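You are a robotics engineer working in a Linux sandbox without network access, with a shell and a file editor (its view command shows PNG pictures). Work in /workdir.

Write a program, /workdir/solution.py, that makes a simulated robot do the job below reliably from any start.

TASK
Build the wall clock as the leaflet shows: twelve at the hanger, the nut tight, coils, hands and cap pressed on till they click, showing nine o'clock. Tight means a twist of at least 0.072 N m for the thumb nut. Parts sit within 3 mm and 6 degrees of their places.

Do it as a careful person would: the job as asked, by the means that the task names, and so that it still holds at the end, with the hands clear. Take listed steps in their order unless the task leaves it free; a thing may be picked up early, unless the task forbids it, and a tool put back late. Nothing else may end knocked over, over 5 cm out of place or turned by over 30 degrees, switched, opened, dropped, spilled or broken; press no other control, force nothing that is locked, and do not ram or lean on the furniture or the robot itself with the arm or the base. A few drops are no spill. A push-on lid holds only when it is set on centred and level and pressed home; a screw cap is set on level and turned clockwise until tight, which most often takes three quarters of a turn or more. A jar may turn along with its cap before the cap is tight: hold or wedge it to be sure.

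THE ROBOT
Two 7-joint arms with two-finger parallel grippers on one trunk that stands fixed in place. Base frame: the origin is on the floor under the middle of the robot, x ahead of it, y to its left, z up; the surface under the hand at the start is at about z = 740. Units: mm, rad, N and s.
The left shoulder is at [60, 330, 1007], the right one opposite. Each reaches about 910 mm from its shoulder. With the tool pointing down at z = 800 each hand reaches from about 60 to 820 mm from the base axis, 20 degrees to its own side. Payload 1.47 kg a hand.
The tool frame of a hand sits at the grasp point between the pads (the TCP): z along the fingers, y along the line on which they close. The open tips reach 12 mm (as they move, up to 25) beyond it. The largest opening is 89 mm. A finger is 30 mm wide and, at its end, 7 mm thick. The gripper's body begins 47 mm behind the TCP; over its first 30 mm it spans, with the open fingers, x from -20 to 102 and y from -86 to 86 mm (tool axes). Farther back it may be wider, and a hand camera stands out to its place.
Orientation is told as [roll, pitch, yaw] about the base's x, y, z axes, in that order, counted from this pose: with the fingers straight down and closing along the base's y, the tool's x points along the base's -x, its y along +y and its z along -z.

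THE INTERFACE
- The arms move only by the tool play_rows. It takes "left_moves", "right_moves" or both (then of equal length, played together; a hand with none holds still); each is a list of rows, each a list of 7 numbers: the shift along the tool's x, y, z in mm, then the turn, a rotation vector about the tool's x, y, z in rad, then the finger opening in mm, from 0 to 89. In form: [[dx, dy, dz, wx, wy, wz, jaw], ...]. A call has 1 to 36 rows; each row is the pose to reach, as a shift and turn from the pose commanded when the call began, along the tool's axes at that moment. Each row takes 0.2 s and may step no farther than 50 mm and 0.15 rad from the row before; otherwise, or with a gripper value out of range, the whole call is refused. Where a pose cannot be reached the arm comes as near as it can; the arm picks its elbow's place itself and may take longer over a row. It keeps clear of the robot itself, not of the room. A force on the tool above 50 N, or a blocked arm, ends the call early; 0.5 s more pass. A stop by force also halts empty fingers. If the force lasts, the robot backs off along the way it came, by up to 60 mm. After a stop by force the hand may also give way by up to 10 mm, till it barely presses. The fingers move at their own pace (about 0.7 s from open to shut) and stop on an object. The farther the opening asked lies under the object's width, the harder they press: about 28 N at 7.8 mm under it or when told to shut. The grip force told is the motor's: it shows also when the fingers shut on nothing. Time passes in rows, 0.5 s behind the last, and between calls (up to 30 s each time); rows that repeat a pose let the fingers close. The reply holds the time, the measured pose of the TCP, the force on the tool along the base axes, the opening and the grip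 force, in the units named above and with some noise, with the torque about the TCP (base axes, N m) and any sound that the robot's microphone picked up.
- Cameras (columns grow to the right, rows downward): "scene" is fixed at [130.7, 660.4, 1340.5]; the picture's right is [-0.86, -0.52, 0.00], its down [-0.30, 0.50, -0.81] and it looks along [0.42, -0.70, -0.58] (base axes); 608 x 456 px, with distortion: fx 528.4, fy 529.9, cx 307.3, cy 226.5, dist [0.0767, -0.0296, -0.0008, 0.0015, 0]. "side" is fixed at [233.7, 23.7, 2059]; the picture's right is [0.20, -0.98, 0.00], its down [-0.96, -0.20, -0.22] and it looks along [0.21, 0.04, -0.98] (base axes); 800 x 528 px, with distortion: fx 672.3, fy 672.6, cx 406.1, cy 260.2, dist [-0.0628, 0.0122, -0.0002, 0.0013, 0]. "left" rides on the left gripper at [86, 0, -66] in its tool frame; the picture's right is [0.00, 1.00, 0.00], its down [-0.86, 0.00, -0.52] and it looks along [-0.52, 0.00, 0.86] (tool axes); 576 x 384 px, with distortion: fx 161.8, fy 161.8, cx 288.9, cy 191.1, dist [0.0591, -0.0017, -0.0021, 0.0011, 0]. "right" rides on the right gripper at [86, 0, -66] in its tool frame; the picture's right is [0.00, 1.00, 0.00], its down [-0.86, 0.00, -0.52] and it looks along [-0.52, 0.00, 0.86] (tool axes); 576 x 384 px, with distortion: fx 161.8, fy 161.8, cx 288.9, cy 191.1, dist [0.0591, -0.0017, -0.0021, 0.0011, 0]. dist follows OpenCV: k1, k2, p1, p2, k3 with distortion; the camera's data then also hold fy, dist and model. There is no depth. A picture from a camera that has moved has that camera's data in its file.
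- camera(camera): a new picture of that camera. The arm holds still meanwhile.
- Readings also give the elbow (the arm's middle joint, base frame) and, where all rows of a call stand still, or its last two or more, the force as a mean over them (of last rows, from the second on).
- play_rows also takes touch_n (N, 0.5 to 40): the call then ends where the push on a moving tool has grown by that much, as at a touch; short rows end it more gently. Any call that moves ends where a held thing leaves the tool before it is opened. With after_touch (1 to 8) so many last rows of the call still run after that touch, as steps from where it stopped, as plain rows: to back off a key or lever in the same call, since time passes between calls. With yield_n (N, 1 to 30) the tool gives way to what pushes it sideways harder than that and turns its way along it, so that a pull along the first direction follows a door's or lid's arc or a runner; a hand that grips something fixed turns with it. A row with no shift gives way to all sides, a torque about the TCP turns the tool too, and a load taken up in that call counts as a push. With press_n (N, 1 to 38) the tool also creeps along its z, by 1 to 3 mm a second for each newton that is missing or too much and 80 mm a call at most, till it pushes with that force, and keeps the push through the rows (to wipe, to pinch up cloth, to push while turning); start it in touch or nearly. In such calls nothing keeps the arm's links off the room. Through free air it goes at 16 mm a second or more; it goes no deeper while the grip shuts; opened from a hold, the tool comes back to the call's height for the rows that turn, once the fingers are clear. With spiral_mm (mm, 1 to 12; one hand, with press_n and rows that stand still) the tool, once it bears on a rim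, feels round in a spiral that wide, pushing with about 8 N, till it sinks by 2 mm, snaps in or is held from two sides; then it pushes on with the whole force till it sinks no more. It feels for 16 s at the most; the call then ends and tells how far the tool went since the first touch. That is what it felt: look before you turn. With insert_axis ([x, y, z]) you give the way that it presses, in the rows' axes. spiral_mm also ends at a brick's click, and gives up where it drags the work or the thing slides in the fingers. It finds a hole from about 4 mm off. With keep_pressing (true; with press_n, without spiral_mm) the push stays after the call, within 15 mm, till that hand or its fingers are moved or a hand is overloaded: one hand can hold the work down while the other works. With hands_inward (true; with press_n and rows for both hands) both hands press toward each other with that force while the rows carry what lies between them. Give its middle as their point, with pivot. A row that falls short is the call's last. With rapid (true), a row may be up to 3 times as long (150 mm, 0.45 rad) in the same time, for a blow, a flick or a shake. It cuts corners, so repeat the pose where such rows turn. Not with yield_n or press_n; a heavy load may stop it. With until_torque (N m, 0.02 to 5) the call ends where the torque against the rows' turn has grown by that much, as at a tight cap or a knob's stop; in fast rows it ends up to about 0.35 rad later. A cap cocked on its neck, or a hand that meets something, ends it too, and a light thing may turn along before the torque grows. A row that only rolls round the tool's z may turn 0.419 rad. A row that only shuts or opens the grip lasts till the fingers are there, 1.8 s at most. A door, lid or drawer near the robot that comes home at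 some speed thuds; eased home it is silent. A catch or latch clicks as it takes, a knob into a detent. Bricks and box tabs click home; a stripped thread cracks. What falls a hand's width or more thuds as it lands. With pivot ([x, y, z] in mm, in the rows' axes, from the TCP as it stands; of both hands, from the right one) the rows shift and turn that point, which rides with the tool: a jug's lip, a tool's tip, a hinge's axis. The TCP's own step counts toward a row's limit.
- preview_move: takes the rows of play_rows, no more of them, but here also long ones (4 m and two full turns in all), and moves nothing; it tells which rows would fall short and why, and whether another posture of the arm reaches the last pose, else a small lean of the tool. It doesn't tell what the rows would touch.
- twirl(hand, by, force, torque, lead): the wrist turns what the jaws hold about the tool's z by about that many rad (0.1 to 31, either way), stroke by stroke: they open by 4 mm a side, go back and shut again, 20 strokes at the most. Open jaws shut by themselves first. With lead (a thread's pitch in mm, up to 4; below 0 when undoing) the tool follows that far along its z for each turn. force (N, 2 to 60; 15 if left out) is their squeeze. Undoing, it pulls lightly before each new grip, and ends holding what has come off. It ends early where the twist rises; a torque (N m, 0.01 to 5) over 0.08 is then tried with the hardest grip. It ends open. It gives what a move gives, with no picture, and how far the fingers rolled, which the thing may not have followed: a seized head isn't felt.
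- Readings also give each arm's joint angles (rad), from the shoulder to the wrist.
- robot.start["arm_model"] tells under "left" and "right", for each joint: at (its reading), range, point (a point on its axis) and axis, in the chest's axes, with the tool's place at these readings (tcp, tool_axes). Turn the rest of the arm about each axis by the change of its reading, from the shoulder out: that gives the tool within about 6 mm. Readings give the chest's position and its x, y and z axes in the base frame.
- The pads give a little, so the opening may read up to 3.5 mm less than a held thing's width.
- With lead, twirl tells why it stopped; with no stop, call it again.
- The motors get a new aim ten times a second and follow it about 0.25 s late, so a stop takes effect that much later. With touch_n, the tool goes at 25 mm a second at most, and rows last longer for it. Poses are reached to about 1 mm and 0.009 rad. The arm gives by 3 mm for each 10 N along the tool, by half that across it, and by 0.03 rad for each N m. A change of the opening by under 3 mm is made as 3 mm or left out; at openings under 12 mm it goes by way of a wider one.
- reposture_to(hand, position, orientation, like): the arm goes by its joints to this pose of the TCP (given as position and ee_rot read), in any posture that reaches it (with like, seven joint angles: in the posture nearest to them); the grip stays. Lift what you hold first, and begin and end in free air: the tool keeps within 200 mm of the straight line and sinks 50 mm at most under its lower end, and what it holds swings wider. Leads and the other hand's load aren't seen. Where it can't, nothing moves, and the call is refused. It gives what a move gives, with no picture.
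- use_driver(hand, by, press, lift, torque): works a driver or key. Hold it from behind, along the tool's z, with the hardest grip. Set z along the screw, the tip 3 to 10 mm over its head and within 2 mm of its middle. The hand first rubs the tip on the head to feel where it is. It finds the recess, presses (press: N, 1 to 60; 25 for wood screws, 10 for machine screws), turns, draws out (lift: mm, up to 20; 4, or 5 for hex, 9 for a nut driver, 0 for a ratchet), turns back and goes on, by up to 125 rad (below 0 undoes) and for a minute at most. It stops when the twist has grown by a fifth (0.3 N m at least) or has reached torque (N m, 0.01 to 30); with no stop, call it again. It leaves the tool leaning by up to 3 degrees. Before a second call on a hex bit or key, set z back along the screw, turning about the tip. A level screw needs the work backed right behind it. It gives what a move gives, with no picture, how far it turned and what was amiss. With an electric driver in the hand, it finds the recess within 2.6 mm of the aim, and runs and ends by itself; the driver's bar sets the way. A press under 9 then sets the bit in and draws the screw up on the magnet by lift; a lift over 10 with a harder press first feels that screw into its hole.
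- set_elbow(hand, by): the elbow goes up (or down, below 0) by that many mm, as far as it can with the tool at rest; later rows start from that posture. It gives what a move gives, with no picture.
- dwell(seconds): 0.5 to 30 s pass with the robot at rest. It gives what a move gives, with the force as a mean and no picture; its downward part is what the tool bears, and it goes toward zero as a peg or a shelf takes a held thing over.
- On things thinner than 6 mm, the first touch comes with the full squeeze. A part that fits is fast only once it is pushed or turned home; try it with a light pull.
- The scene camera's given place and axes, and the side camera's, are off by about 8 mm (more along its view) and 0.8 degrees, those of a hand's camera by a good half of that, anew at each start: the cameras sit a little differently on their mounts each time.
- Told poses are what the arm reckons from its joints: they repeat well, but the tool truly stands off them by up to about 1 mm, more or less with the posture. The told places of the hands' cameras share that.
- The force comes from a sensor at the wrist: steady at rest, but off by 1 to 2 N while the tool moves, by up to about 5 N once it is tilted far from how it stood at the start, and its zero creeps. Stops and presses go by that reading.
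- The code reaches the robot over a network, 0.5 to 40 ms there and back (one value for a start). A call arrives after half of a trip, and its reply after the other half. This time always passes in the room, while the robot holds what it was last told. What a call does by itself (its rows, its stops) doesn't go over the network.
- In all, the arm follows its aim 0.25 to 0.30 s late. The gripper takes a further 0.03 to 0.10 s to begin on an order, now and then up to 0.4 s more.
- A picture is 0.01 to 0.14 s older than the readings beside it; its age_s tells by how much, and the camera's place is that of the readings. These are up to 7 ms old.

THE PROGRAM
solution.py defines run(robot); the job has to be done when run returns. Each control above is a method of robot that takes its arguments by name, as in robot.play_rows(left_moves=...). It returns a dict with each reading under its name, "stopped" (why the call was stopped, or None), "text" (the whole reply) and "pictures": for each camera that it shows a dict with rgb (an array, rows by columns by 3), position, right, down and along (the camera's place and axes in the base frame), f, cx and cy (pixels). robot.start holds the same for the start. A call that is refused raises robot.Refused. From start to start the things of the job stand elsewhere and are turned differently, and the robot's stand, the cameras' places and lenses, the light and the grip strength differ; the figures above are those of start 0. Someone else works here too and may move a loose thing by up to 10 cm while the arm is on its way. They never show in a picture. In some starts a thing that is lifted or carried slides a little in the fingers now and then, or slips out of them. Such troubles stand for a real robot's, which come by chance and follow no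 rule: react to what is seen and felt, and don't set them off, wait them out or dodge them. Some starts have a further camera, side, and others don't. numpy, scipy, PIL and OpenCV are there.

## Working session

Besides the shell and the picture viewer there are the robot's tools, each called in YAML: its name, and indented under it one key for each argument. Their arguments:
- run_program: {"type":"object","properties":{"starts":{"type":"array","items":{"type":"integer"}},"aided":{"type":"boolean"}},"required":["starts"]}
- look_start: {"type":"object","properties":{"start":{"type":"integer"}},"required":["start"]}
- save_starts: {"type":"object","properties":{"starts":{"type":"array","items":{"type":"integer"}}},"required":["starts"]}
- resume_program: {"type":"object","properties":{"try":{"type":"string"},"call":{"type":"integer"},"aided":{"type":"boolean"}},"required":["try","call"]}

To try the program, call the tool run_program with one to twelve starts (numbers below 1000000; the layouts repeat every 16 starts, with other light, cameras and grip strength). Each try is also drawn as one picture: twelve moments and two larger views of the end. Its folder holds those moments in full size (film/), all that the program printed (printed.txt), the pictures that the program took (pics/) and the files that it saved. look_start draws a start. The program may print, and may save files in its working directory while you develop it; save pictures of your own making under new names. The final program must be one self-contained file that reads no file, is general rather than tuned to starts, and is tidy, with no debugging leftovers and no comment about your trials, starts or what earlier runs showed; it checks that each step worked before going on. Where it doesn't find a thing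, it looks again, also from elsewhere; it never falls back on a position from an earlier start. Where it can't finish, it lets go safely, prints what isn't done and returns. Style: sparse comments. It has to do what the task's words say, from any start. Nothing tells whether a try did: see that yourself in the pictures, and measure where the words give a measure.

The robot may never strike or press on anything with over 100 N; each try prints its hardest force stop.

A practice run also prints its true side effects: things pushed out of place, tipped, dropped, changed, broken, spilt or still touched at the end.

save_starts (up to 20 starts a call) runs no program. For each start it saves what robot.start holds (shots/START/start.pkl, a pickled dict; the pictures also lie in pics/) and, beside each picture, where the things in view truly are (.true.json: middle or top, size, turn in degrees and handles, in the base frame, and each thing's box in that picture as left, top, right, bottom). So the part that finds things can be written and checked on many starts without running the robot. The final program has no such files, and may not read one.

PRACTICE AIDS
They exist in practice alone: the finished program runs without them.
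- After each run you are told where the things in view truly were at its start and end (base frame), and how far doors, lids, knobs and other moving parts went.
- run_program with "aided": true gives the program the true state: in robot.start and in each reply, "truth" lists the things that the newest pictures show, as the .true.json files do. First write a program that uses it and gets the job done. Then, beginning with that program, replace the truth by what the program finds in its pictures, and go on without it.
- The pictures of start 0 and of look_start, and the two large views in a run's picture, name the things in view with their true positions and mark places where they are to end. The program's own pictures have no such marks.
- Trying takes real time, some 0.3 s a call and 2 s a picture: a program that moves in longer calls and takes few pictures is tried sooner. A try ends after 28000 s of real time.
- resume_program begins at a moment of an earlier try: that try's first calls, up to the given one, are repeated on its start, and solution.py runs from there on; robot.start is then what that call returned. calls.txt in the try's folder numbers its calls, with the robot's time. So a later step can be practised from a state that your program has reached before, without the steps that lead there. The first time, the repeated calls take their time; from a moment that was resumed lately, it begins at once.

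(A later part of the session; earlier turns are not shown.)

```bash
cd /workdir; wc -l p*.py; cat p7_job.py
```

```text
  114 p1_base.py
  169 p2_shapes.py
  170 p3_view.py
  160 p4_arm.py
  269 p5_find.py
  314 p6_bench.py
  154 p6_read.py
  481 p7_job.py
 1831 total


OVERVIEW = ((610, 260), (610, 20), (490, -130), (470, 90), (490, 330))
SURVEY = {"right": ((-145, -330), (-5, -200), (35, -330)), "left": ((5, 90), (-205, -20), (-205, -220), (100, -60))}
FARTHER_SURVEY = {"right": ((-250, -420), (-60, -120)), "left": ((-190, 190), (60, 260), (-150, 400), (50, 420))}
# Over the face's underside: where a part's foot ends, and how much higher it may stand once it has found its post.
SEATS = {"coil": (4, 3.0), "nut": (4, 6.8), "hour": (13, 3.0), "minute": (20.5, 3.5), "cap": (28.4, 2.5)}
# For a push with the finger tips: their opening, and the height of the part.
PUSHES = {"coil": (2, 16.4), "hour": (7.5, 6.8), "minute": (5.5, 6.7), "cap": (2, 11.5)}
SHAFT_PLACE = (CASE_FLOOR - FACE_SEAT) * UP


class Job:
    def __init__(self, robot):
        self.robot, self.bench = robot, Bench()
        self.arms = self.left, self.right = Arm(robot, "left"), Arm(robot, "right")
        self.busy, self.offered, self.nut_top, self.misses = None, False, UP, []

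    def go(self, arm, p, axes, jaw=None):
        if self.busy not in (None, arm):
            self.park(self.busy)
        self.busy = arm
        arm.travel(p, axes, self.bench.peaks(), jaw)

    def park(self, arm):
        """The last stretch goes by the joints, which keeps the elbow from swinging out."""
        arm.travel(PARKED[arm.side] + vec(170, 0, 0), tool_axes(0), self.bench.peaks())
        arm.fold()

    def nearer(self, place):
        left, right = (apart(place, arm.shoulder) for arm in self.arms)
        return self.left if left < max(700, right + 20) else self.right

    def look_around(self, arm, target, count, offset=0.0, farther=1.0):
        outward = bearing(target - arm.shoulder)
        sides = outward + (np.arange(count) + 0.5 + offset) * 2 * math.pi / count - math.pi
        poses = [pose for pose in (self.bench.vantage(arm, target, side, farther) for side in sides) if pose]
        poses.sort(key=lambda pose: wrap(bearing(pose[1][:, 0]) - outward), reverse=wrap(bearing(arm.axes[:, 0]) - outward) > 0)
        views = []
        for p, axes in poses if len(poses) > 1 else ():
            self.go(arm, p, axes, 89)
            views.append(arm.look())
        return views

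    def look_down(self, arm, eye, azimuth, tilt=0.0):
        for turn in (0, 30, -30, 60, -60, 100, -100):
            axes = tool_axes(azimuth + rad(turn), tilt)
            if arm.chain.posture(eye - axes @ LENS_PLACE, axes) is not None:
                self.go(arm, eye - axes @ LENS_PLACE, axes, 89)
                return [arm.look()]
        return []

    def prepare(self):
        for arm in self.arms[::-1]:
            arm.fold()
        views = self.overview()
        for arm, aside in ((self.right, -440), (self.left, 380)):
            self.go(arm, vec(500, self.bench.board.p[1] + aside, 830), tool_axes(0), 89)
            arm.finger_views = [arm.look()]
            arm.grip(30)
            arm.finger_views.append(arm.look())
            arm.grip(89)
            arm.mount = calibrate(arm.mount, arm.finger_views)
        for view in views:
            view.set_mount(self.left.mount)
        read_overview(self.bench, views)
        self.sight_face(recalibrate=True)
        self.survey()
        return True

    def overview(self, least=2, ignored=()):
        views = []
        for count, (x, y) in enumerate(OVERVIEW, 1):
            views += self.look_down(self.left, vec(x, y, 1080), 0, rad(35))
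            if count >= least and read_overview(self.bench, views, ignored):
                return views
        raise Trouble("the work board, the case or the face isn't in sight")

    def survey(self, wide=False):
        views = []
        for arm in self.arms if self.busy is self.left else self.arms[::-1]:
            for x, y in SURVEY[arm.side] + FARTHER_SURVEY[arm.side] * wide:
                views += self.look_down(arm, self.bench.board.world(vec(x, y, 200)), rad(70 if arm is self.left else -80))
        read_survey(self.bench, views)

    def confirm(self, body, least):
        if body.score < least:
            self.overview()
            raise Trouble(f"the {NAMES[body.kind]} isn't where it was seen")

    def sight_face(self, recalibrate=False):
        arm, face = self.left, self.bench.face
        views = self.look_around(arm, face.world(4 * UP), 4, farther=1.25)
        dial = find_dial(face, views) if views else Body("dial", face.p)
        self.confirm(dial, 0.28)
        if recalibrate and dial.tilt < rad(3):
            level = min((TABLE, BOARD_TOP, BOARD_TOP + NEST_PLACE[2]), key=lambda level: abs(level - dial.p[2]))
            dial = Body("dial", vec(*dial.p[:2], level), spin(UP * dial.yaw))
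            arm.mount = calibrate(arm.mount, arm.finger_views, dial, views)
            fit(dial, views, (1.5, 1, 0.8))
        face.p, face.axes = dial.p, dial.axes

    def sight_case(self):
        case, others = self.bench.case, [self.bench.movement] if self.bench.movement else []
        views = self.look_around(self.left, case.p + 20 * UP, 4, farther=1.15)
        self.confirm(fit(slide(case, views, grid(8, 1), others), views, freedom=FLAT, others=others), 0.2)
        return views

    def sight_post(self, pin):
        """Measures where the clock stands, from around one of its pins or else its shaft."""
        clock = self.bench.face
        views = self.look_around(self.left, clock.world(22 * UP if pin is None else pin + 8 * UP), 3)
        self.confirm(fit(slide(clock, views, grid(5, 1)), views, (2.5, 1.5, 1), FLAT), 0.2)
        return Body("shaft", clock.world(SHAFT_PLACE)) if pin is None else Body("pin", clock.world(pin)), views

    def leads(self, kind, sweep):
        """Places where such a part may lie; those that have led to nothing come last."""
        if kind == "movement":
            return [self.bench.movement.middle] if self.bench.movement else []

        def doubt(spot):
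            return spot.unlike[kind] + 2 * sum(missed == kind and apart(spot.p, place) < 15 for missed, place in self.misses)

        likely = sorted((spot for spot in self.bench.spots if spot.unlike[kind] < 4 + 1.5 * sweep), key=doubt)
        return [spot.p for spot in likely[:1 + 2 * sweep]]

    def find(self, kind):
        for sweep in range(4):
            if sweep and kind == "movement":
                self.overview(len(OVERVIEW), [place for missed, place in self.misses if missed == kind and sweep == 2])
            elif sweep:
                self.survey(wide=sweep > 1)
            for place in self.leads(kind, sweep):
                body = self.examine(kind, place)
                if body:
                    return body
                self.misses.append((kind, place))
        raise Unfinished(f"no {NAMES[kind]} was found")

    def examine(self, kind, place):
        bench, arm, views = self.bench, self.nearer(place), []
        for count, offset, sure in ((4, 0.0, 1.0 if kind == "cap" else 0.46), (3, 0.2, 0.0)):
            target = vec(*place[:2], bench.level_at(place) + 5)
            views += self.look_around(arm, target, count, offset, 1.3 if kind == "movement" else 1.0)
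            places = views and ([place] if kind == "movement" else update_spots(bench, views, kind, place))
            if not places:
                return None
            poses = next(filter(None, (identify(bench, kind, place, views) for place in places)), None)
            place = poses[0].middle if poses else places[0]
            if poses and poses[0].score > sure:
                if kind == "movement":
                    bench.movement = poses[0]
                return self.feel_cap(poses) if kind == "cap" and poses[0].tilt < rad(100) else poses[0]
        return None

    def feel_cap(self, poses):
        """A cap that lies aslant looks much like an upright one, but stands higher."""
        plan = plan_feeling(self.bench, self.arms, poses[0])
        if not plan:
            return poses[0]
        arm, places, axes = plan
        self.go(arm, places[0] + 20 * UP, axes, 4)
        heights = []
        for place in places:
            arm.move(place + 20 * UP, step=10)
            heights.append(arm.lower(place - 2 * UP, 17, 2.5))
            arm.move(place + 20 * UP, step=6)
        height = heights[0] - heights[1]
        if not 8.5 < height < 15:
            raise Trouble("the cap isn't felt where it was seen")
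        return next(pose for pose in poses if (pose.tilt < LEVEL) == (height < 11.25))

    def seize(self, arm, body, p, axes, jaw, width):
        """Comes down on the part, looking once more that it is still there, and shuts the fingers."""
        closing, name = axes[:, 1], NAMES[body.kind]
        rise = unit(UP - closing * closing[2])
        self.go(arm, p + (36 if body.kind == "movement" else 24) * rise, axes, jaw)
        check = fit(body.copy(), [arm.look()], (2, 1.2, 0.8), SHIFTS[:2])
        if check.score < (0.1 if body.kind == "cap" else 0.2) or np.linalg.norm(check.p - body.p) > 2.5:
            raise Trouble(f"the {name} has moved")
        if arm.lower(p) > 2.5:
            self.bench.snags.append((p, closing))
            raise Trouble(f"something is in the way of the fingers at the {name}")
        if arm.stopped:
            arm.move(arm.p + 0.7 * rise)
        arm.grip(0)
        if abs(arm.width - width) > 2.5:
            arm.grip(jaw)
            raise Trouble(f"the grip missed the {name}")
        arm.held, arm.held_width = body.within(arm.p, arm.axes), arm.width
        return rise

    def grasp(self, arm, grasp):
        rise = self.seize(arm, grasp.body, grasp.p, grasp.axes, grasp.jaw, grasp.width)
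        arm.held.p[1] -= arm.held.world(grasp.point)[1]
        self.bench.spots = self.bench.other_spots(grasp.body)
        if grasp.body is self.bench.movement:
            self.bench.movement = None
        return rise

    def take(self, arm, grasp):
        rise = self.grasp(arm, grasp)
        arm.move(arm.aim + 20 * rise, step=8)

    def release(self, arm, opening=6.0):
        body, arm.held = arm.carried, None
        arm.grip(arm.width + opening)
        arm.move(arm.aim + 45 * UP, step=12)
        return body

    def nest(self, yaw):
        return Body("dial", self.bench.board.world(NEST_PLACE), spin(UP * yaw))

    def laying_pose(self, arm):
        bench, kind = self.bench, arm.held.kind
        if kind == "dial":
            return tool_for(arm.held, self.nest(arm.carried.yaw))
        stages = bench.stages((self.left, arm), {"movement": 42, "minute": 30, "hour": 22}.get(kind, 12))
        pose = plan_laying(bench, arm, sorted(stages, key=lambda stage: apart(stage, arm.carried.middle) < 25))
        if pose is None:
            raise Unfinished(f"there is no room to lay down the {NAMES[kind]}")
        return pose

    def lay_down(self, arm):
        """Where the part touches down too early, something may lie there, so another place is tried."""
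        for last in (arm.held.kind == "dial", True):
            p, axes = self.laying_pose(arm)
            self.go(arm, p + 26 * UP, axes)
            if arm.lower(p - 0.5 * UP, 22, 3) < 6 or last:
                break
            self.bench.spots.append(Spot(vec(*arm.carried.middle[:2], self.bench.level_at(arm.carried.middle))))
            arm.move(p + 40 * UP, step=10)
        way = toppling(arm.carried) * vec(1, 1, 0)
        if way.any():
            rows = straight((arm.aim, axes), (arm.aim + way, axes), 1.7)[:34]
            arm.play(rows[:1] * 2 + rows, press_n=4.0, insert_axis=(-arm.aim_axes[2]).tolist())
        self.expect(self.release(arm, 10))

    def expect(self, body):
        """Notes about where a part that has left the fingers lies."""
        bench, place = self.bench, vec(*body.middle[:2], self.bench.level_at(body.middle))
        if body.kind == "dial":
            bench.face = Body("face", body.p, body.axes)
        elif body.kind == "movement":
            bench.movement = rough_movement(place)
        else:
            bench.spots.append(Spot(place, LOOKS[body.kind]))
        if body.kind == "nut":
            self.nut_top = body.axes[:, 2]

    def roll(self, body, arm, line, axes):
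        self.go(arm, line[0] + 14 * UP, axes, 4)
        down, up = (np.outer(heights, UP) for heights in ((10, 7, 5, 3.5, 2, 1, 0), (0, 1, 2, 4, 8, 16, 30)))
        arm.play([(p, axes) for p in (*(line[0] + down), *line, *(line[-1] + up))], touch_n=14.0)
        self.bench.spots = self.bench.other_spots(body)
        self.expect(Body(body.kind, body.p + (line[-1] - line[0]) / 2, body.axes))

    def ferry(self, body, arm, grasp):
        self.take(arm, grasp)
        self.lay_down(arm)

    def fetch(self, kind, goals, body=None):
        """Ends with the part upright in the left hand, after laying it over and nearer as often as need be."""
        for _ in range(7):
            body = body or self.find(kind)
            body = topped(body, self.nut_top) if kind == "nut" else body
            grasp = plan_fitting(self.bench, self.left, body, goals)
            if grasp:
                return self.take(self.left, grasp)
            self.shift(body)
            body = None
        raise Trouble(f"the {NAMES[kind]} won't lie upright")

    def shift(self, body):
        """A shadow next to the part can pass for a neighbour, so in the second round the fingers rely on touch there."""
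        for _ in range(2):
            for plan, act in ((plan_rolling, self.roll), (plan_ferry, self.ferry)):
                way = plan(self.bench, self.arms, body)
                if way:
                    return act(body, *way)
            self.bench.spots = [Spot(spot.p) if apart(spot.p, body.p) < 45 else spot for spot in self.bench.spots]
        self.misses.append((body.kind, body.middle))
        raise Trouble(f"the fingers can't get at the {NAMES[body.kind]}")

    def hover(self, goal, height):
        """Brings the held part over its place and makes sure of how it lies in the fingers."""
        arm, self.offered = self.left, True
        p, axes = tool_for(arm.held, goal)
        self.go(arm, p + height * UP, axes)
        arm.held = held_as_seen(arm.carried, arm.look()).within(arm.p, arm.axes)
        p, axes = tool_for(arm.held, goal)
        arm.move(p + height * UP, axes)
        return p

    def ease_in(self, p, play, slow):
        """Lowers the held part; where it stands on the top of its post, it feels round lightly till it slips on."""
        arm = self.left
        for tried, radius in enumerate((1.0, 1.0, 2.0, 2.0, None)):
            if arm.lower(p - 1.5 * UP, slow, 3.0) - 1.5 < play + 0.3 * tried:
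                return
            if radius:
                level = vec(*p[:2], arm.p[2])
                rows = [level + radius * share * heading(18 * share) for share in np.sqrt(np.linspace(0, 1, 33))] + [level] * 2
                arm.play([(row, arm.aim_axes) for row in rows], press_n=3.0)
                p = vec(*arm.p[:2], p[2])
        raise Trouble(f"the {NAMES[arm.held.kind]} doesn't go on")

    def fit_movement(self):
        bench, views = self.bench, self.sight_case()
        goal = Body("movement", bench.case.p + CASE_FLOOR * UP, bench.case.axes)
        if bench.movement_in:
            bench.movement = seen = fit(goal.copy(), views, others=[bench.case])
            if seen.score > 0.3 and np.linalg.norm(seen.p - goal.p) < 2.5 and seen.tilt < rad(3):
                return True
            bench.movement_in = False
            self.overview()
        self.fetch("movement", [goal])
        self.ease_in(self.hover(goal, 26), 2.0, 20)
        self.release(self.left, 10)
        bench.movement, bench.movement_in = goal, True
        return False

    def carry_face(self, goal):
        arm, face = self.left, self.bench.face
        self.seize(arm, Body("dial", face.p, face.axes), *plan_pinch(self.bench, arm, goal), 26, 8)
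        arm.move(arm.aim + 40 * UP, step=8)
        self.ease_in(self.hover(goal, 46), 2.5, 18)
        self.expect(self.release(arm, 10))

    def fit_face(self):
        bench = self.bench
        self.sight_face()
        face, seat = bench.face, bench.case.p + FACE_SEAT * UP
        if apart(face.p, seat) > 165:
            if not self.offered or self.fit_movement():
                self.carry_face(Body("dial", vec(*bench.movement.p[:2], seat[2]), bench.case.axes))
            return False
        level = abs(face.p[2] - seat[2]) < 2 and face.tilt < rad(1.5)
        if not (level and apart(face.p, seat) < 5 and abs(wrap(face.yaw - bench.case.yaw)) < rad(6)):
            self.carry_face(self.nest(face.yaw))
            return False
        posts = [Body("pin", pin) for pin in PINS] + [Body("shaft", SHAFT_PLACE)]
        bench.face = Body("face", vec(*face.p[:2], seat[2]), spin(UP * face.yaw), face.solids + posts)
        bench.movement, bench.face_on = None, True
        return True

    def fit_small(self, kind, pin=None):
        bench, arm, clock = self.bench, self.left, self.bench.face
        post, views = self.sight_post(pin)
        level = clock.p[2] + SEATS[kind][0]
        mounted = on_post(kind, vec(*post.p[:2], level), views, clock) if self.offered else None
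        if not mounted:
            arm.fastened = False
            fit(slide(post, views, grid(1.5, 0.25), [clock]), views, (1.2, 0.8, 0.8), SHIFTS[:2], [clock])
        seat = vec(*(mounted or post).p[:2], level)
        yaws = clock.yaw + (vec(POINTING[kind]) if kind in POINTING else np.radians(np.arange(0, 360, 15)))
        goals = [Body(kind, seat, spin(UP * yaw)) for yaw in yaws]
        if arm.fastened and (kind not in POINTING or abs(wrap(mounted.yaw - yaws[0])) < rad(3.5)):
            clock.solids = clock.solids + [Body(kind, seat, mounted.axes).within(clock.p, clock.axes)]
            bench.spots = bench.other_spots(mounted)
            return True
        if mounted and (arm.fastened or kind == "nut" and self.nut_top[2] > 0):
            self.turn_in_place(mounted, goals)
        else:
            self.fetch(kind, goals, mounted)
            self.put_on(goals, (9.6 if pin is not None else 32.4) - SEATS[kind][0])
        return False

    def put_on(self, goals, post_height):
        arm, kind = self.left, self.left.held.kind
        goal = seat_for(self.bench, arm, arm.held, goals)
        if goal is None:
            raise Trouble(f"the {NAMES[kind]} lies awkwardly in the fingers")
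        p = self.hover(goal, post_height + 8)
        self.ease_in(p, SEATS[kind][1], 40)
        if kind == "nut" and arm.p[2] - p[2] < 2.5:
            arm.held = topped(arm.carried, -UP).within(arm.p, arm.axes)
            raise Trouble("the nut slides over the thread, so it is upside down")
        if kind == "nut":
            return self.screw_down(p)
        if not arm.fastened:
            arm.press(22.0)
        self.release(arm)
        if not arm.fastened:
            self.push_home(goal)

    def push_home(self, goal):
        arm, (jaw, height) = self.left, PUSHES[goal.kind]
        p = goal.p + (height + tip_depth(jaw)) * UP
        arm.move(p + 20 * UP, jaw=jaw, step=10, hold=4)
        if arm.lower(p - UP, 10) < 5.5:
            arm.press(32.0)
        arm.move(arm.aim + 40 * UP, step=12)

    def screw_down(self, seated):
        """A nut that only spins and never meets a stop isn't on the thread, so it is upside down."""
        arm = self.left
        axes, arm.held, told = arm.aim_axes, None, ""
        for _ in range(7):
            told += arm.read(self.robot.twirl(hand=arm.side, by=9.6, force=20.0, torque=0.1, lead=0.8))
            arm.grip(33)
            if arm.fastened:
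                break
            arm.move(seated + 1.2 * UP, axes, step=2)
        self.nut_top = UP if "stopped" in told else -UP
        arm.move(arm.aim + 45 * UP, step=12)

    def turn_in_place(self, mounted, goals):
        """Tightens a nut that sits loose on the thread, or sets a clock hand that has clicked on askew."""
        arm, grasp = self.left, plan_fitting(self.bench, self.left, mounted, goals)
        if not grasp:
            raise Trouble(f"the fingers can't get at the {NAMES[mounted.kind]}")
        self.grasp(arm, grasp)
        if mounted.kind == "nut":
            return self.screw_down(tool_for(arm.held, Body("nut", goals[0].p, mounted.axes))[0])
        arm.move(*tool_for(arm.held, Body(mounted.kind, arm.carried.p, goals[0].axes)), hold=2, until_torque=0.3)
        self.release(arm)

    def recover(self):
        """Lays down what is still held, notes where a lost part fell, and lifts the hand clear."""
        arm, held = self.busy, self.busy and self.busy.held
        if held:
            arm.held = None
            arm.grip(0)
            peaks = self.bench.peaks()
            at_post = (peaks[apart(peaks, arm.p) < 25, 2] > arm.p[2] - 26).any()
            if not arm.fastened and arm.width > (arm.held_width - 2.5 if at_post else 1.2):
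                arm.held, arm.held_width = held, arm.width
            else:
                self.expect(held.riding(arm.p, arm.axes))
                arm.grip(arm.width + 8)
        if arm and arm.aim[2] < 880:
            arm.move(arm.aim + 40 * UP, step=10)
        if arm and arm.balked and not arm.held:
            arm.move(arm.aim + 80 * unit(PARKED[arm.side] - arm.aim), step=20)
        if held and arm.held:
            self.lay_down(arm)
        elif held and held.kind in ("dial", "movement"):
            self.overview(len(OVERVIEW))

    def attempt(self, step, *arguments):
        """A step looks whether its part is in place, and tries to put it there if not."""
        self.offered = self.left.fastened = troubled = False
        self.left.balked, self.right.balked, self.bench.snags = [], [], []
        for _ in range(14):
            try:
                if troubled:
                    self.recover()
                troubled = False
                if step(*arguments):
                    return
            except (Trouble, self.robot.Refused) as trouble:
                print("Once more, as", trouble)
                troubled = True
        raise Unfinished("it went wrong too often")

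    def finish(self):
        for arm in self.arms:
            if arm.held:
                arm.held = None
                arm.lower(vec(*arm.aim[:2], TABLE + 20), 60, 3)
                arm.grip(arm.width + 10)
                arm.move(arm.aim + 45 * UP, step=12)
        if self.busy:
            with contextlib.suppress(Trouble, self.robot.Refused):
                self.park(self.busy)


def run(robot):
    job = Job(robot)
    steps = [("finding the parts", job.prepare), ("movement", job.fit_movement), ("face", job.fit_face)]
    steps += [("coil", job.fit_small, "coil", pin) for pin in PINS]
    steps += [(NAMES[kind], job.fit_small, kind) for kind in ("nut", "hour", "minute", "cap")]
    try:
        while steps:
            job.attempt(*steps[0][1:])
            steps.pop(0)
        print("The clock is built.")
    except Unfinished as reason:
        print(f"Stopped, as {reason}. Not done:", ", ".join(step[0] for step in steps))
    job.finish()
```

```bash
cd /workdir; cat p6_read.py; cat p4_arm.py
```

```text
def rough_face(centre, views):
    """Where the face lies, flat or aslant, by the outline of its pink plate within the rim."""
    eyes, rays = np.zeros((2, 0, 3))
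    for view in views:
        green = cv2.GaussianBlur(tones(np.log(view.rgb + 12))[..., 2], (0, 0), 0.8)
        disc = centre + grid(70, 7)
        pink = np.percentile(sample(green, view.project(disc)), 20)
        patch = patch_at(np.uint8(green < pink + 0.14), view, disc)
        for contour in cv2.findContours(np.uint8(patch), cv2.RETR_EXTERNAL, cv2.CHAIN_APPROX_NONE)[0]:
            pixels = contour[sample(cv2.erode(view.open, np.ones((9, 9))), contour[:, 0]) > 0, 0]
            if len(pixels) and pink < -0.1:
                eyes, rays = np.vstack([eyes, [view.place] * len(pixels)]), np.vstack([rays, view.rays(pixels)])

    def misses(pose):
        axes = spin(vec(*pose[3:], 0) / 70)
        starts, ways = (eyes - pose[:3]) @ axes, rays @ axes
        return np.max([apart(starts + ways * (z - starts[:, 2:]) / ways[:, 2:], 0) for z in (4, 12)], 0) - 74

    pose = vec(*centre, 0, 0)
    for scale in (8, 3, 1) if len(rays) else ():
        pose = least_squares(misses, pose, loss="cauchy", f_scale=scale).x
    return Body("face", pose[:3], spin(vec(*pose[3:], 0) / 70))


def read_overview(bench, views, ignored=()):
    """Finds the board, the case, the face and the movement; tells whether the first three are in sight."""
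    plan = Plan(vec(0, 0, 0), 0, (280, 960), (-420, 580), 3.0, lambda points: BOARD_TOP)
    image, valid = plan.blend(views)
    tone = tones(image)
    _, warm, green = np.moveaxis(tone - np.median(tone[valid], 0), -1, 0)
    cells = plan.largest(valid & (green - warm / 2 > 0.2) & (green > 0.05), 15)
    if len(cells) * plan.cell ** 2 < 0.5 * 280 * 560:
        return False
    centre, sides, angle = cv2.minAreaRect(np.float32(cells[:, :2]))
    board = Body("board", vec(*centre, BOARD_TOP), spin(UP * wrap(rad(angle + 90 * (sides[0] > sides[1])), math.pi)))
    bench.board = fit(slide(board, views, grid(12, 2)), views, freedom=FLAT)
    local = (plan.points - board.p) @ board.axes
    near = valid & (np.abs(local[..., 0] + 70) < 245) & (np.abs(local[..., 1]) < 420)
    pink = plan.largest(near & (green < -0.17))
    if len(pink) * plan.cell ** 2 < 6000:
        return False
    face = rough_face(pink.mean(0) + 15 * UP, views)
    if bench.face_on:
        bench.face.p[:2] = bench.case.p[:2] = face.p[:2]
        return True
    bench.face = face
    if not bench.case or apart(bench.face.p, board.world(CASE_PLACE)) > 165:
        cases = [Body("case", board.world(CASE_PLACE), spin(UP * rad(yaw))) for yaw in range(0, 360, 6)]
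        bench.case = fit(best_of(slide(case, views, grid(14, 2)) for case in cases), views, freedom=FLAT)
    for place in ignored:
        near &= apart(plan.points, place) > 45
    lump = () if bench.movement_in else grey_lump(bench, plan, views, near)
    if len(lump):
        bench.movement = rough_movement(lump.mean(0))
    return True


def rough_movement(place):
    return Body("movement", place, solids=[Tube(45, 0, 56)])


def grey_lump(bench, plan, views, near):
    """The movement is black but glossy, so it is told by being darker than, or of another hue than, all that it may lie on."""
    points, total, count = plan.points, 0, 1e-9
    on_board, from_face = bench.board.distance(points - UP) < 0, apart(points, bench.face.p)
    surfaces = on_board, near & ~on_board, apart(points, bench.case.p) < 75, from_face < 75
    for view in views:
        image, weight = plan.redraw(view)
        tone, shown = tones(image), (weight > 0) & (image.max(-1) < math.log(260))
        usual = vec(*[np.median(tone[surface & shown], 0) for surface in surfaces if shown[surface].any()]).reshape(-1, 3)
        hue = np.linalg.norm((tone[..., None, 1:] - usual[:, 1:]) * (1, 1.6), axis=-1)
        odd = (hue + 0.3 * np.maximum(usual[:, 0] - tone[..., :1] - 0.4, 0)).min(-1, initial=0.35)
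        total, count = total + odd * shown, count + shown
    lump = near & (total / count > 0.19) & (abs(from_face - 78) > 8) & (apart(points, bench.case.world(vec(90, 0, 0))) > 22)
    return plan.largest(cv2.morphologyEx(np.uint8(lump), cv2.MORPH_OPEN, np.ones((7, 7))))


def blockers(bench):
    """The big things, whose images would otherwise be taken for small ones."""
    case, face, on = bench.case, bench.face, bench.face_on
    things = [Body("case", case.p, case.axes, [Tube(81, 0, 36, 72 * on), box((70, 106), (-14, 14), (0, 21), 50)]),
              Body("face", face.p, face.axes, face.solids[2:] if on else [Tube(82, -10, 14)])]
    return things + bench.surroundings() + ([bench.movement] if bench.movement else [])


def read_survey(bench, views):
    plan = Plan(bench.board.p, bench.board.yaw, (-370, 180), (-460, 400), 1.5, lambda points: bench.level_at(points) + 4)
    bench.spots = find_spots(plan, views, blockers(bench))


def update_spots(bench, views, kind, place):
    """Renews the spots around a place from close views, and gives those there that look most like this kind."""
    plan = Plan(place, bench.board.yaw, (-70, 70), (-70, 70), 1.0, lambda points: bench.level_at(points) + 4)
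    fresh = [spot for spot in find_spots(plan, views, blockers(bench)) if apart(spot.p, place) < 52]
    bench.spots = [spot for spot in bench.spots if apart(spot.p, place) > 48] + fresh
    fresh = [spot for spot in fresh if spot.unlike[kind] < 6]
    return [spot.p for spot in sorted(fresh, key=lambda spot: spot.unlike[kind] + apart(spot.p, place) / 12)[:3]]


def identify(bench, kind, place, views):
    poses = locate(kind, place, bench, views)
    least = max(0.33, locate("nut", place, bench, views)[0].score) if kind == "coil" else 0.3 if kind in ("cap", "movement") else 0.4
    return poses if poses[0].score > least else []


def find_dial(face, views):
    """The face's pose by its holes, with twelve at the gold mark on its rim."""
    rough = rough_face(face.p, views)
    angles = np.radians(np.arange(360))
    ring = rough.world(vec(*[radius * heading(angle) + 12.5 * UP for angle in angles for radius in (73.5, 75.5)]))
    warmth = np.ma.array([tones(np.log(view.colours(ring) + 12))[:, 1] for view in views], mask=[~view.sees(ring) for view in views])
    warmth = np.ma.median(warmth, 0).filled(-1).reshape(-1, 2).min(1)
    twelve = angles[ndimage.uniform_filter1d(warmth, 5, mode="wrap").argmax()]
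    guesses = [Body("dial", rough.p, rough.axes @ spin(UP * (twelve + rad(turn)))) for turn in range(-4, 5)]
    return fit(best_of(slide(dial, views, grid(4, 0.8, (-2, 0, 2))) for dial in guesses), views, (2, 1.5, 1, 0.8))


def hinge(body, point, axis):
    return np.r_[np.cross(axis, body.middle - point), axis]


def held_as_seen(body, view):
    """How the part lies in the fingers, where it can have sunk and turned but hardly shifted."""
    kind, sinks = body.kind, np.arange(-12, 3, 0.4)[:, None] * UP
    if kind == "dial":
        seen = fit(body.copy(), [view], (3, 2, 1.2, 0.8, 0.8))
    else:
        turning, point = kind in (*POINTING, "movement"), body.world(GRIPS[kind][1])
        turns = np.radians(np.arange(-14, 15, 2)) if turning else [0]
        seen = best_of(slide(Body(kind, body.p, spin(UP * turn) @ body.axes), [view], sinks) for turn in turns)
        hinges = [hinge(seen, point, axis) for axis in (UP, view.tool[:, 1]) if turning]
        fit(seen, [view], (1.5, 1, 0.8), np.array([FREE[2], np.r_[view.tool[:, 1], 0, 0, 0], *hinges]))
    if seen.score < 0.2 or np.linalg.norm(seen.p - body.p) > (7 if kind == "movement" else 2.8) or seen.tilt > rad(6):
        raise Trouble(f"the {NAMES[kind]} has slid in the fingers")
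    if kind in ("dial", "movement"):
        return seen
    return Body(kind, vec(*body.p[:2], seen.p[2]), spin(UP * seen.yaw))


def on_post(kind, seat, views, clock):
    """The part, if it is seen on or over its seat."""
    yaws = np.radians(np.arange(0, 360, 4)) if kind in POINTING else [0]
    shifts = grid(0.7, 0.7, np.arange(-1, 10, 0.6))
    body = best_of(slide(Body(kind, seat, spin(UP * yaw)), views, shifts, [clock]) for yaw in yaws)
    fit(body, views, (1.2, 0.8, 0.8), UPRIGHT, [clock])
    body.p[2] = max(body.p[2], seat[2])
    return body if body.score > (0.32 if kind == "cap" else 0.22) else None


def topped(nut, top):
    """The nut looks the same either way up, so it is turned to match the way its top was last known to point."""
    return nut if nut.axes[:, 2] @ top >= 0 else Body("nut", nut.world(7.5 * UP), nut.axes @ spin(vec(math.pi, 0, 0)))


TABLE, BOARD_TOP, LOOSE_TOP, SHAFT_TOP = 740.0, 752.0, 770.0, 809.0
PARKED = {"left": vec(300, 380, 1000), "right": vec(270, -330, 1220)}
# How far the tool may lean, in degrees; the right arm has a wall beside it.
STEEPEST = {"left": 90, "right": 37}
NAMES = {"movement": "movement", "case": "case", "face": "face", "dial": "face", "coil": "coil", "nut": "nut",
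         "hour": "hour hand", "minute": "minute hand", "cap": "cap"}


class Trouble(Exception):
    """A step went wrong in a way that another attempt may mend."""


class Unfinished(Exception):
    """The job can't go on."""


class Arm:
    def __init__(self, robot, side):
        self.robot, self.side = robot, side
        self.chain = Chain(robot.start, side)
        self.shoulder = self.chain.points[0]
        self.mount, self.finger_views, self.balked = np.zeros(6), [], []
        self.jaw, self.held, self.held_width, self.fastened = 89.0, None, 0.0, False
        self.read(robot.start)

    def listen(self, text):
        """A part snaps as it goes home and pops as it comes off again."""
        home, off = max(text.rfind("snap"), text.rfind("rose to the torque")), text.rfind("pop")
        if home != off:
            self.fastened = home > off

    def read(self, reply, path=None):
        """Takes in a reply. Rows count from the commanded pose, so that is tracked beside the reached one."""
        self.stopped, text = reply.get("stopped"), reply.get("text", "")
        self.listen(text)
        self.p = np.array(reply[self.side + "_position"], float)
        self.axes = Rotation.from_euler("xyz", reply[self.side + "_ee_rot"]).as_matrix() @ DOWN
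        self.width = reply[self.side + "_gripper_width"]
        self.force = np.array(reply[self.side + "_force"], float)
        self.q = np.array(reply[self.side + "_joint angles"], float)
        aim = None
        if path and "out of reach" not in text and "now the measured" not in text:
            aim = path[-1]
            if self.stopped:
                fine = [pose for a, b in zip(path, path[1:]) for pose in straight(a, b, 0.25)]
                aim = min(fine, key=lambda pose: np.linalg.norm(pose[0] - self.p))
        if aim is None or np.linalg.norm(aim[0] - self.p) > 2.5:
            self.aim, self.aim_axes, self.doubt = self.p, self.axes, 1.0
        elif np.linalg.norm(aim[0] - path[0][0]) > 0.3 or len(path) == 1:
            share = self.doubt / (self.doubt + 1)
            self.aim = aim[0] + share * (self.p - aim[0])
            self.aim_axes = spin(share * spin_of(self.axes @ aim[1].T)) @ aim[1]
            self.doubt = share + 0.03
        else:
            self.aim, self.aim_axes = aim
        if self.held and (self.width < self.held_width - 2.5 or "left the tool" in text):
            raise Trouble(f"the {NAMES[self.held.kind]} slipped in the fingers")
        return text

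    def play(self, poses, jaw=None, **options):
        self.jaw = self.jaw if jaw is None else float(np.clip(jaw, 0, 89))
        rows = [[*map(float, self.aim_axes.T @ (p - self.aim)), *map(float, spin_of(self.aim_axes.T @ axes)), self.jaw]
                for p, axes in poses]
        path = None if "press_n" in options else [(self.aim, self.aim_axes)] + poses
        self.read(self.robot.play_rows(**{self.side + "_moves": rows}, **options), path)

    def follow(self, poses, jaw=None, **options):
        while poses:
            turns = [np.linalg.norm(spin_of(self.aim_axes.T @ axes)) for _, axes in poses[:36]]
            count = next((k for k, turn in enumerate(turns) if turn > 2.8), len(turns))
            self.play(poses[:count], jaw, **options)
            if self.stopped or count == len(poses):
                return
            poses = straight((self.aim, self.aim_axes), poses[count]) + poses[count + 1:]

    def move(self, p=None, axes=None, jaw=None, step=40.0, hold=0, **options):
        goal = (self.aim if p is None else p, self.aim_axes if axes is None else axes)
        self.follow(straight((self.aim, self.aim_axes), goal, step) + [goal] * hold, jaw, **options)

    def lower(self, p, slow=8.0, touch=4.0, step=1.2):
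        """Goes straight to p, the last stretch slowly, unless something is touched; tells how far short it ended."""
        start, way = (self.aim, self.aim_axes), p - self.aim
        near = (p - way * min(1, slow / (np.linalg.norm(way) + 1e-9)), self.aim_axes)
        self.follow(straight(start, near, 4.5) + straight(near, (p, self.aim_axes), step), touch_n=touch)
        return self.p[2] - p[2]

    def press(self, force):
        """Pushes down and eases off in steps, aiming a little toward the shoulder because the loaded arm stretches out."""
        way = self.aim_axes.T @ unit(0.36 * unit((self.shoulder - self.p) * vec(1, 1, 0)) - UP)
        for push in (force, 9.0, 2.0):
            self.move(hold=5, press_n=push, insert_axis=way.tolist())

    def grip(self, jaw):
        self.move(jaw=jaw, hold=2)

    @property
    def carried(self):
        return self.held.riding(self.p, self.axes)

    def perch(self, p, axes, height):
        """A reachable pose above the given one, drawn toward the shoulder where need be."""
        inward = unit((self.shoulder - p) * vec(1, 1, 0))
        for back in (0, 10, 20, 40, 70, 110, -30, -60):
            high = vec(p[0], p[1], max(p[2], height)) + back * inward
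            q = self.chain.posture(high, axes)
            if q is not None:
                return high, q
        return vec(p[0], p[1], max(p[2], height)), self.q

    def travel(self, p, axes, peaks, jaw=None):
        """Up, over by the joints so that the wrist never turns through its stop, and down; a load is kept low."""
        slant = math.acos(np.clip(-max(axes[2, 2], self.axes[2, 2]), -1, 1))
        spread, floor, hang, step = math.inf, SHAFT_TOP, 36.0, 40.0
        if self.held:
            skin = self.held.skin()
            extent = np.linalg.norm(skin[:, :2], axis=1).max()
            floor, step = LOOSE_TOP, 20.0
            hang = max(25, skin[:, 2].max()) + 8 + extent * (0.15 + math.sin(slant))
            spread = 55 + extent if slant < rad(20) else spread

        def level(place):
            return peaks[apart(peaks, place) < spread, 2].max(initial=floor) + hang + 25 * (slant > rad(36))

        first, q0 = self.perch(self.aim, self.aim_axes, level(self.aim))
        last, q1 = self.perch(p, axes, level(p))
        if abs(self.q[2]) > 0.45 or np.abs(self.q - q0)[[0, 4, 6]].max() > 0.9:
            self.move(first, step=20)
            with contextlib.suppress(self.robot.Refused):
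                self.reposture(first + 50 * UP, self.aim_axes, q0)
            first = self.aim
        poses = straight((self.aim, self.aim_axes), (first, self.aim_axes), 20)
        count = max(np.abs(q1 - q0).max() / 0.4, np.linalg.norm(last - first) / (step - 2))
        for share in np.linspace(0, 1, 2 + int(count))[1:-1]:
            points, _, tool = self.chain.forward(q0 + share * (q1 - q0))
            poses += straight(poses[-1], (vec(*points[7, :2], max(points[7, 2], level(points[7]))), tool), step)
        poses += straight(poses[-1], (last, axes), step) + [(last, axes)]
        self.follow(poses + straight(poses[-1], (p, axes), 20) + [(p, axes)] * 2, jaw)
        if not self.stopped and 2.5 < np.linalg.norm(self.p - p) < 25:
            self.move(p, axes, step=10, touch_n=6.0)
        if np.linalg.norm(self.p - p) > 25:
            self.balked.append(q1)
        if np.linalg.norm(self.p - p) > 4:
            raise Trouble(f"the {self.side} arm stopped short")

    def reposture(self, p, axes, q):
        angles = Rotation.from_matrix(axes @ DOWN).as_euler("xyz")
        reply = self.robot.reposture_to(hand=self.side, position=p.tolist(), orientation=angles.tolist(), like=q.tolist())
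        self.doubt = 0.2
        self.read(reply, [(p, axes)])

    def fold(self):
        pose = PARKED[self.side], tool_axes(0)
        self.reposture(*pose, self.chain.posture(*pose))

    def look(self):
        reply = self.robot.camera(camera=self.side)
        self.listen(reply.get("text", ""))
        return View(reply["pictures"][self.side], self.p, self.axes, self.width, self.mount)
```

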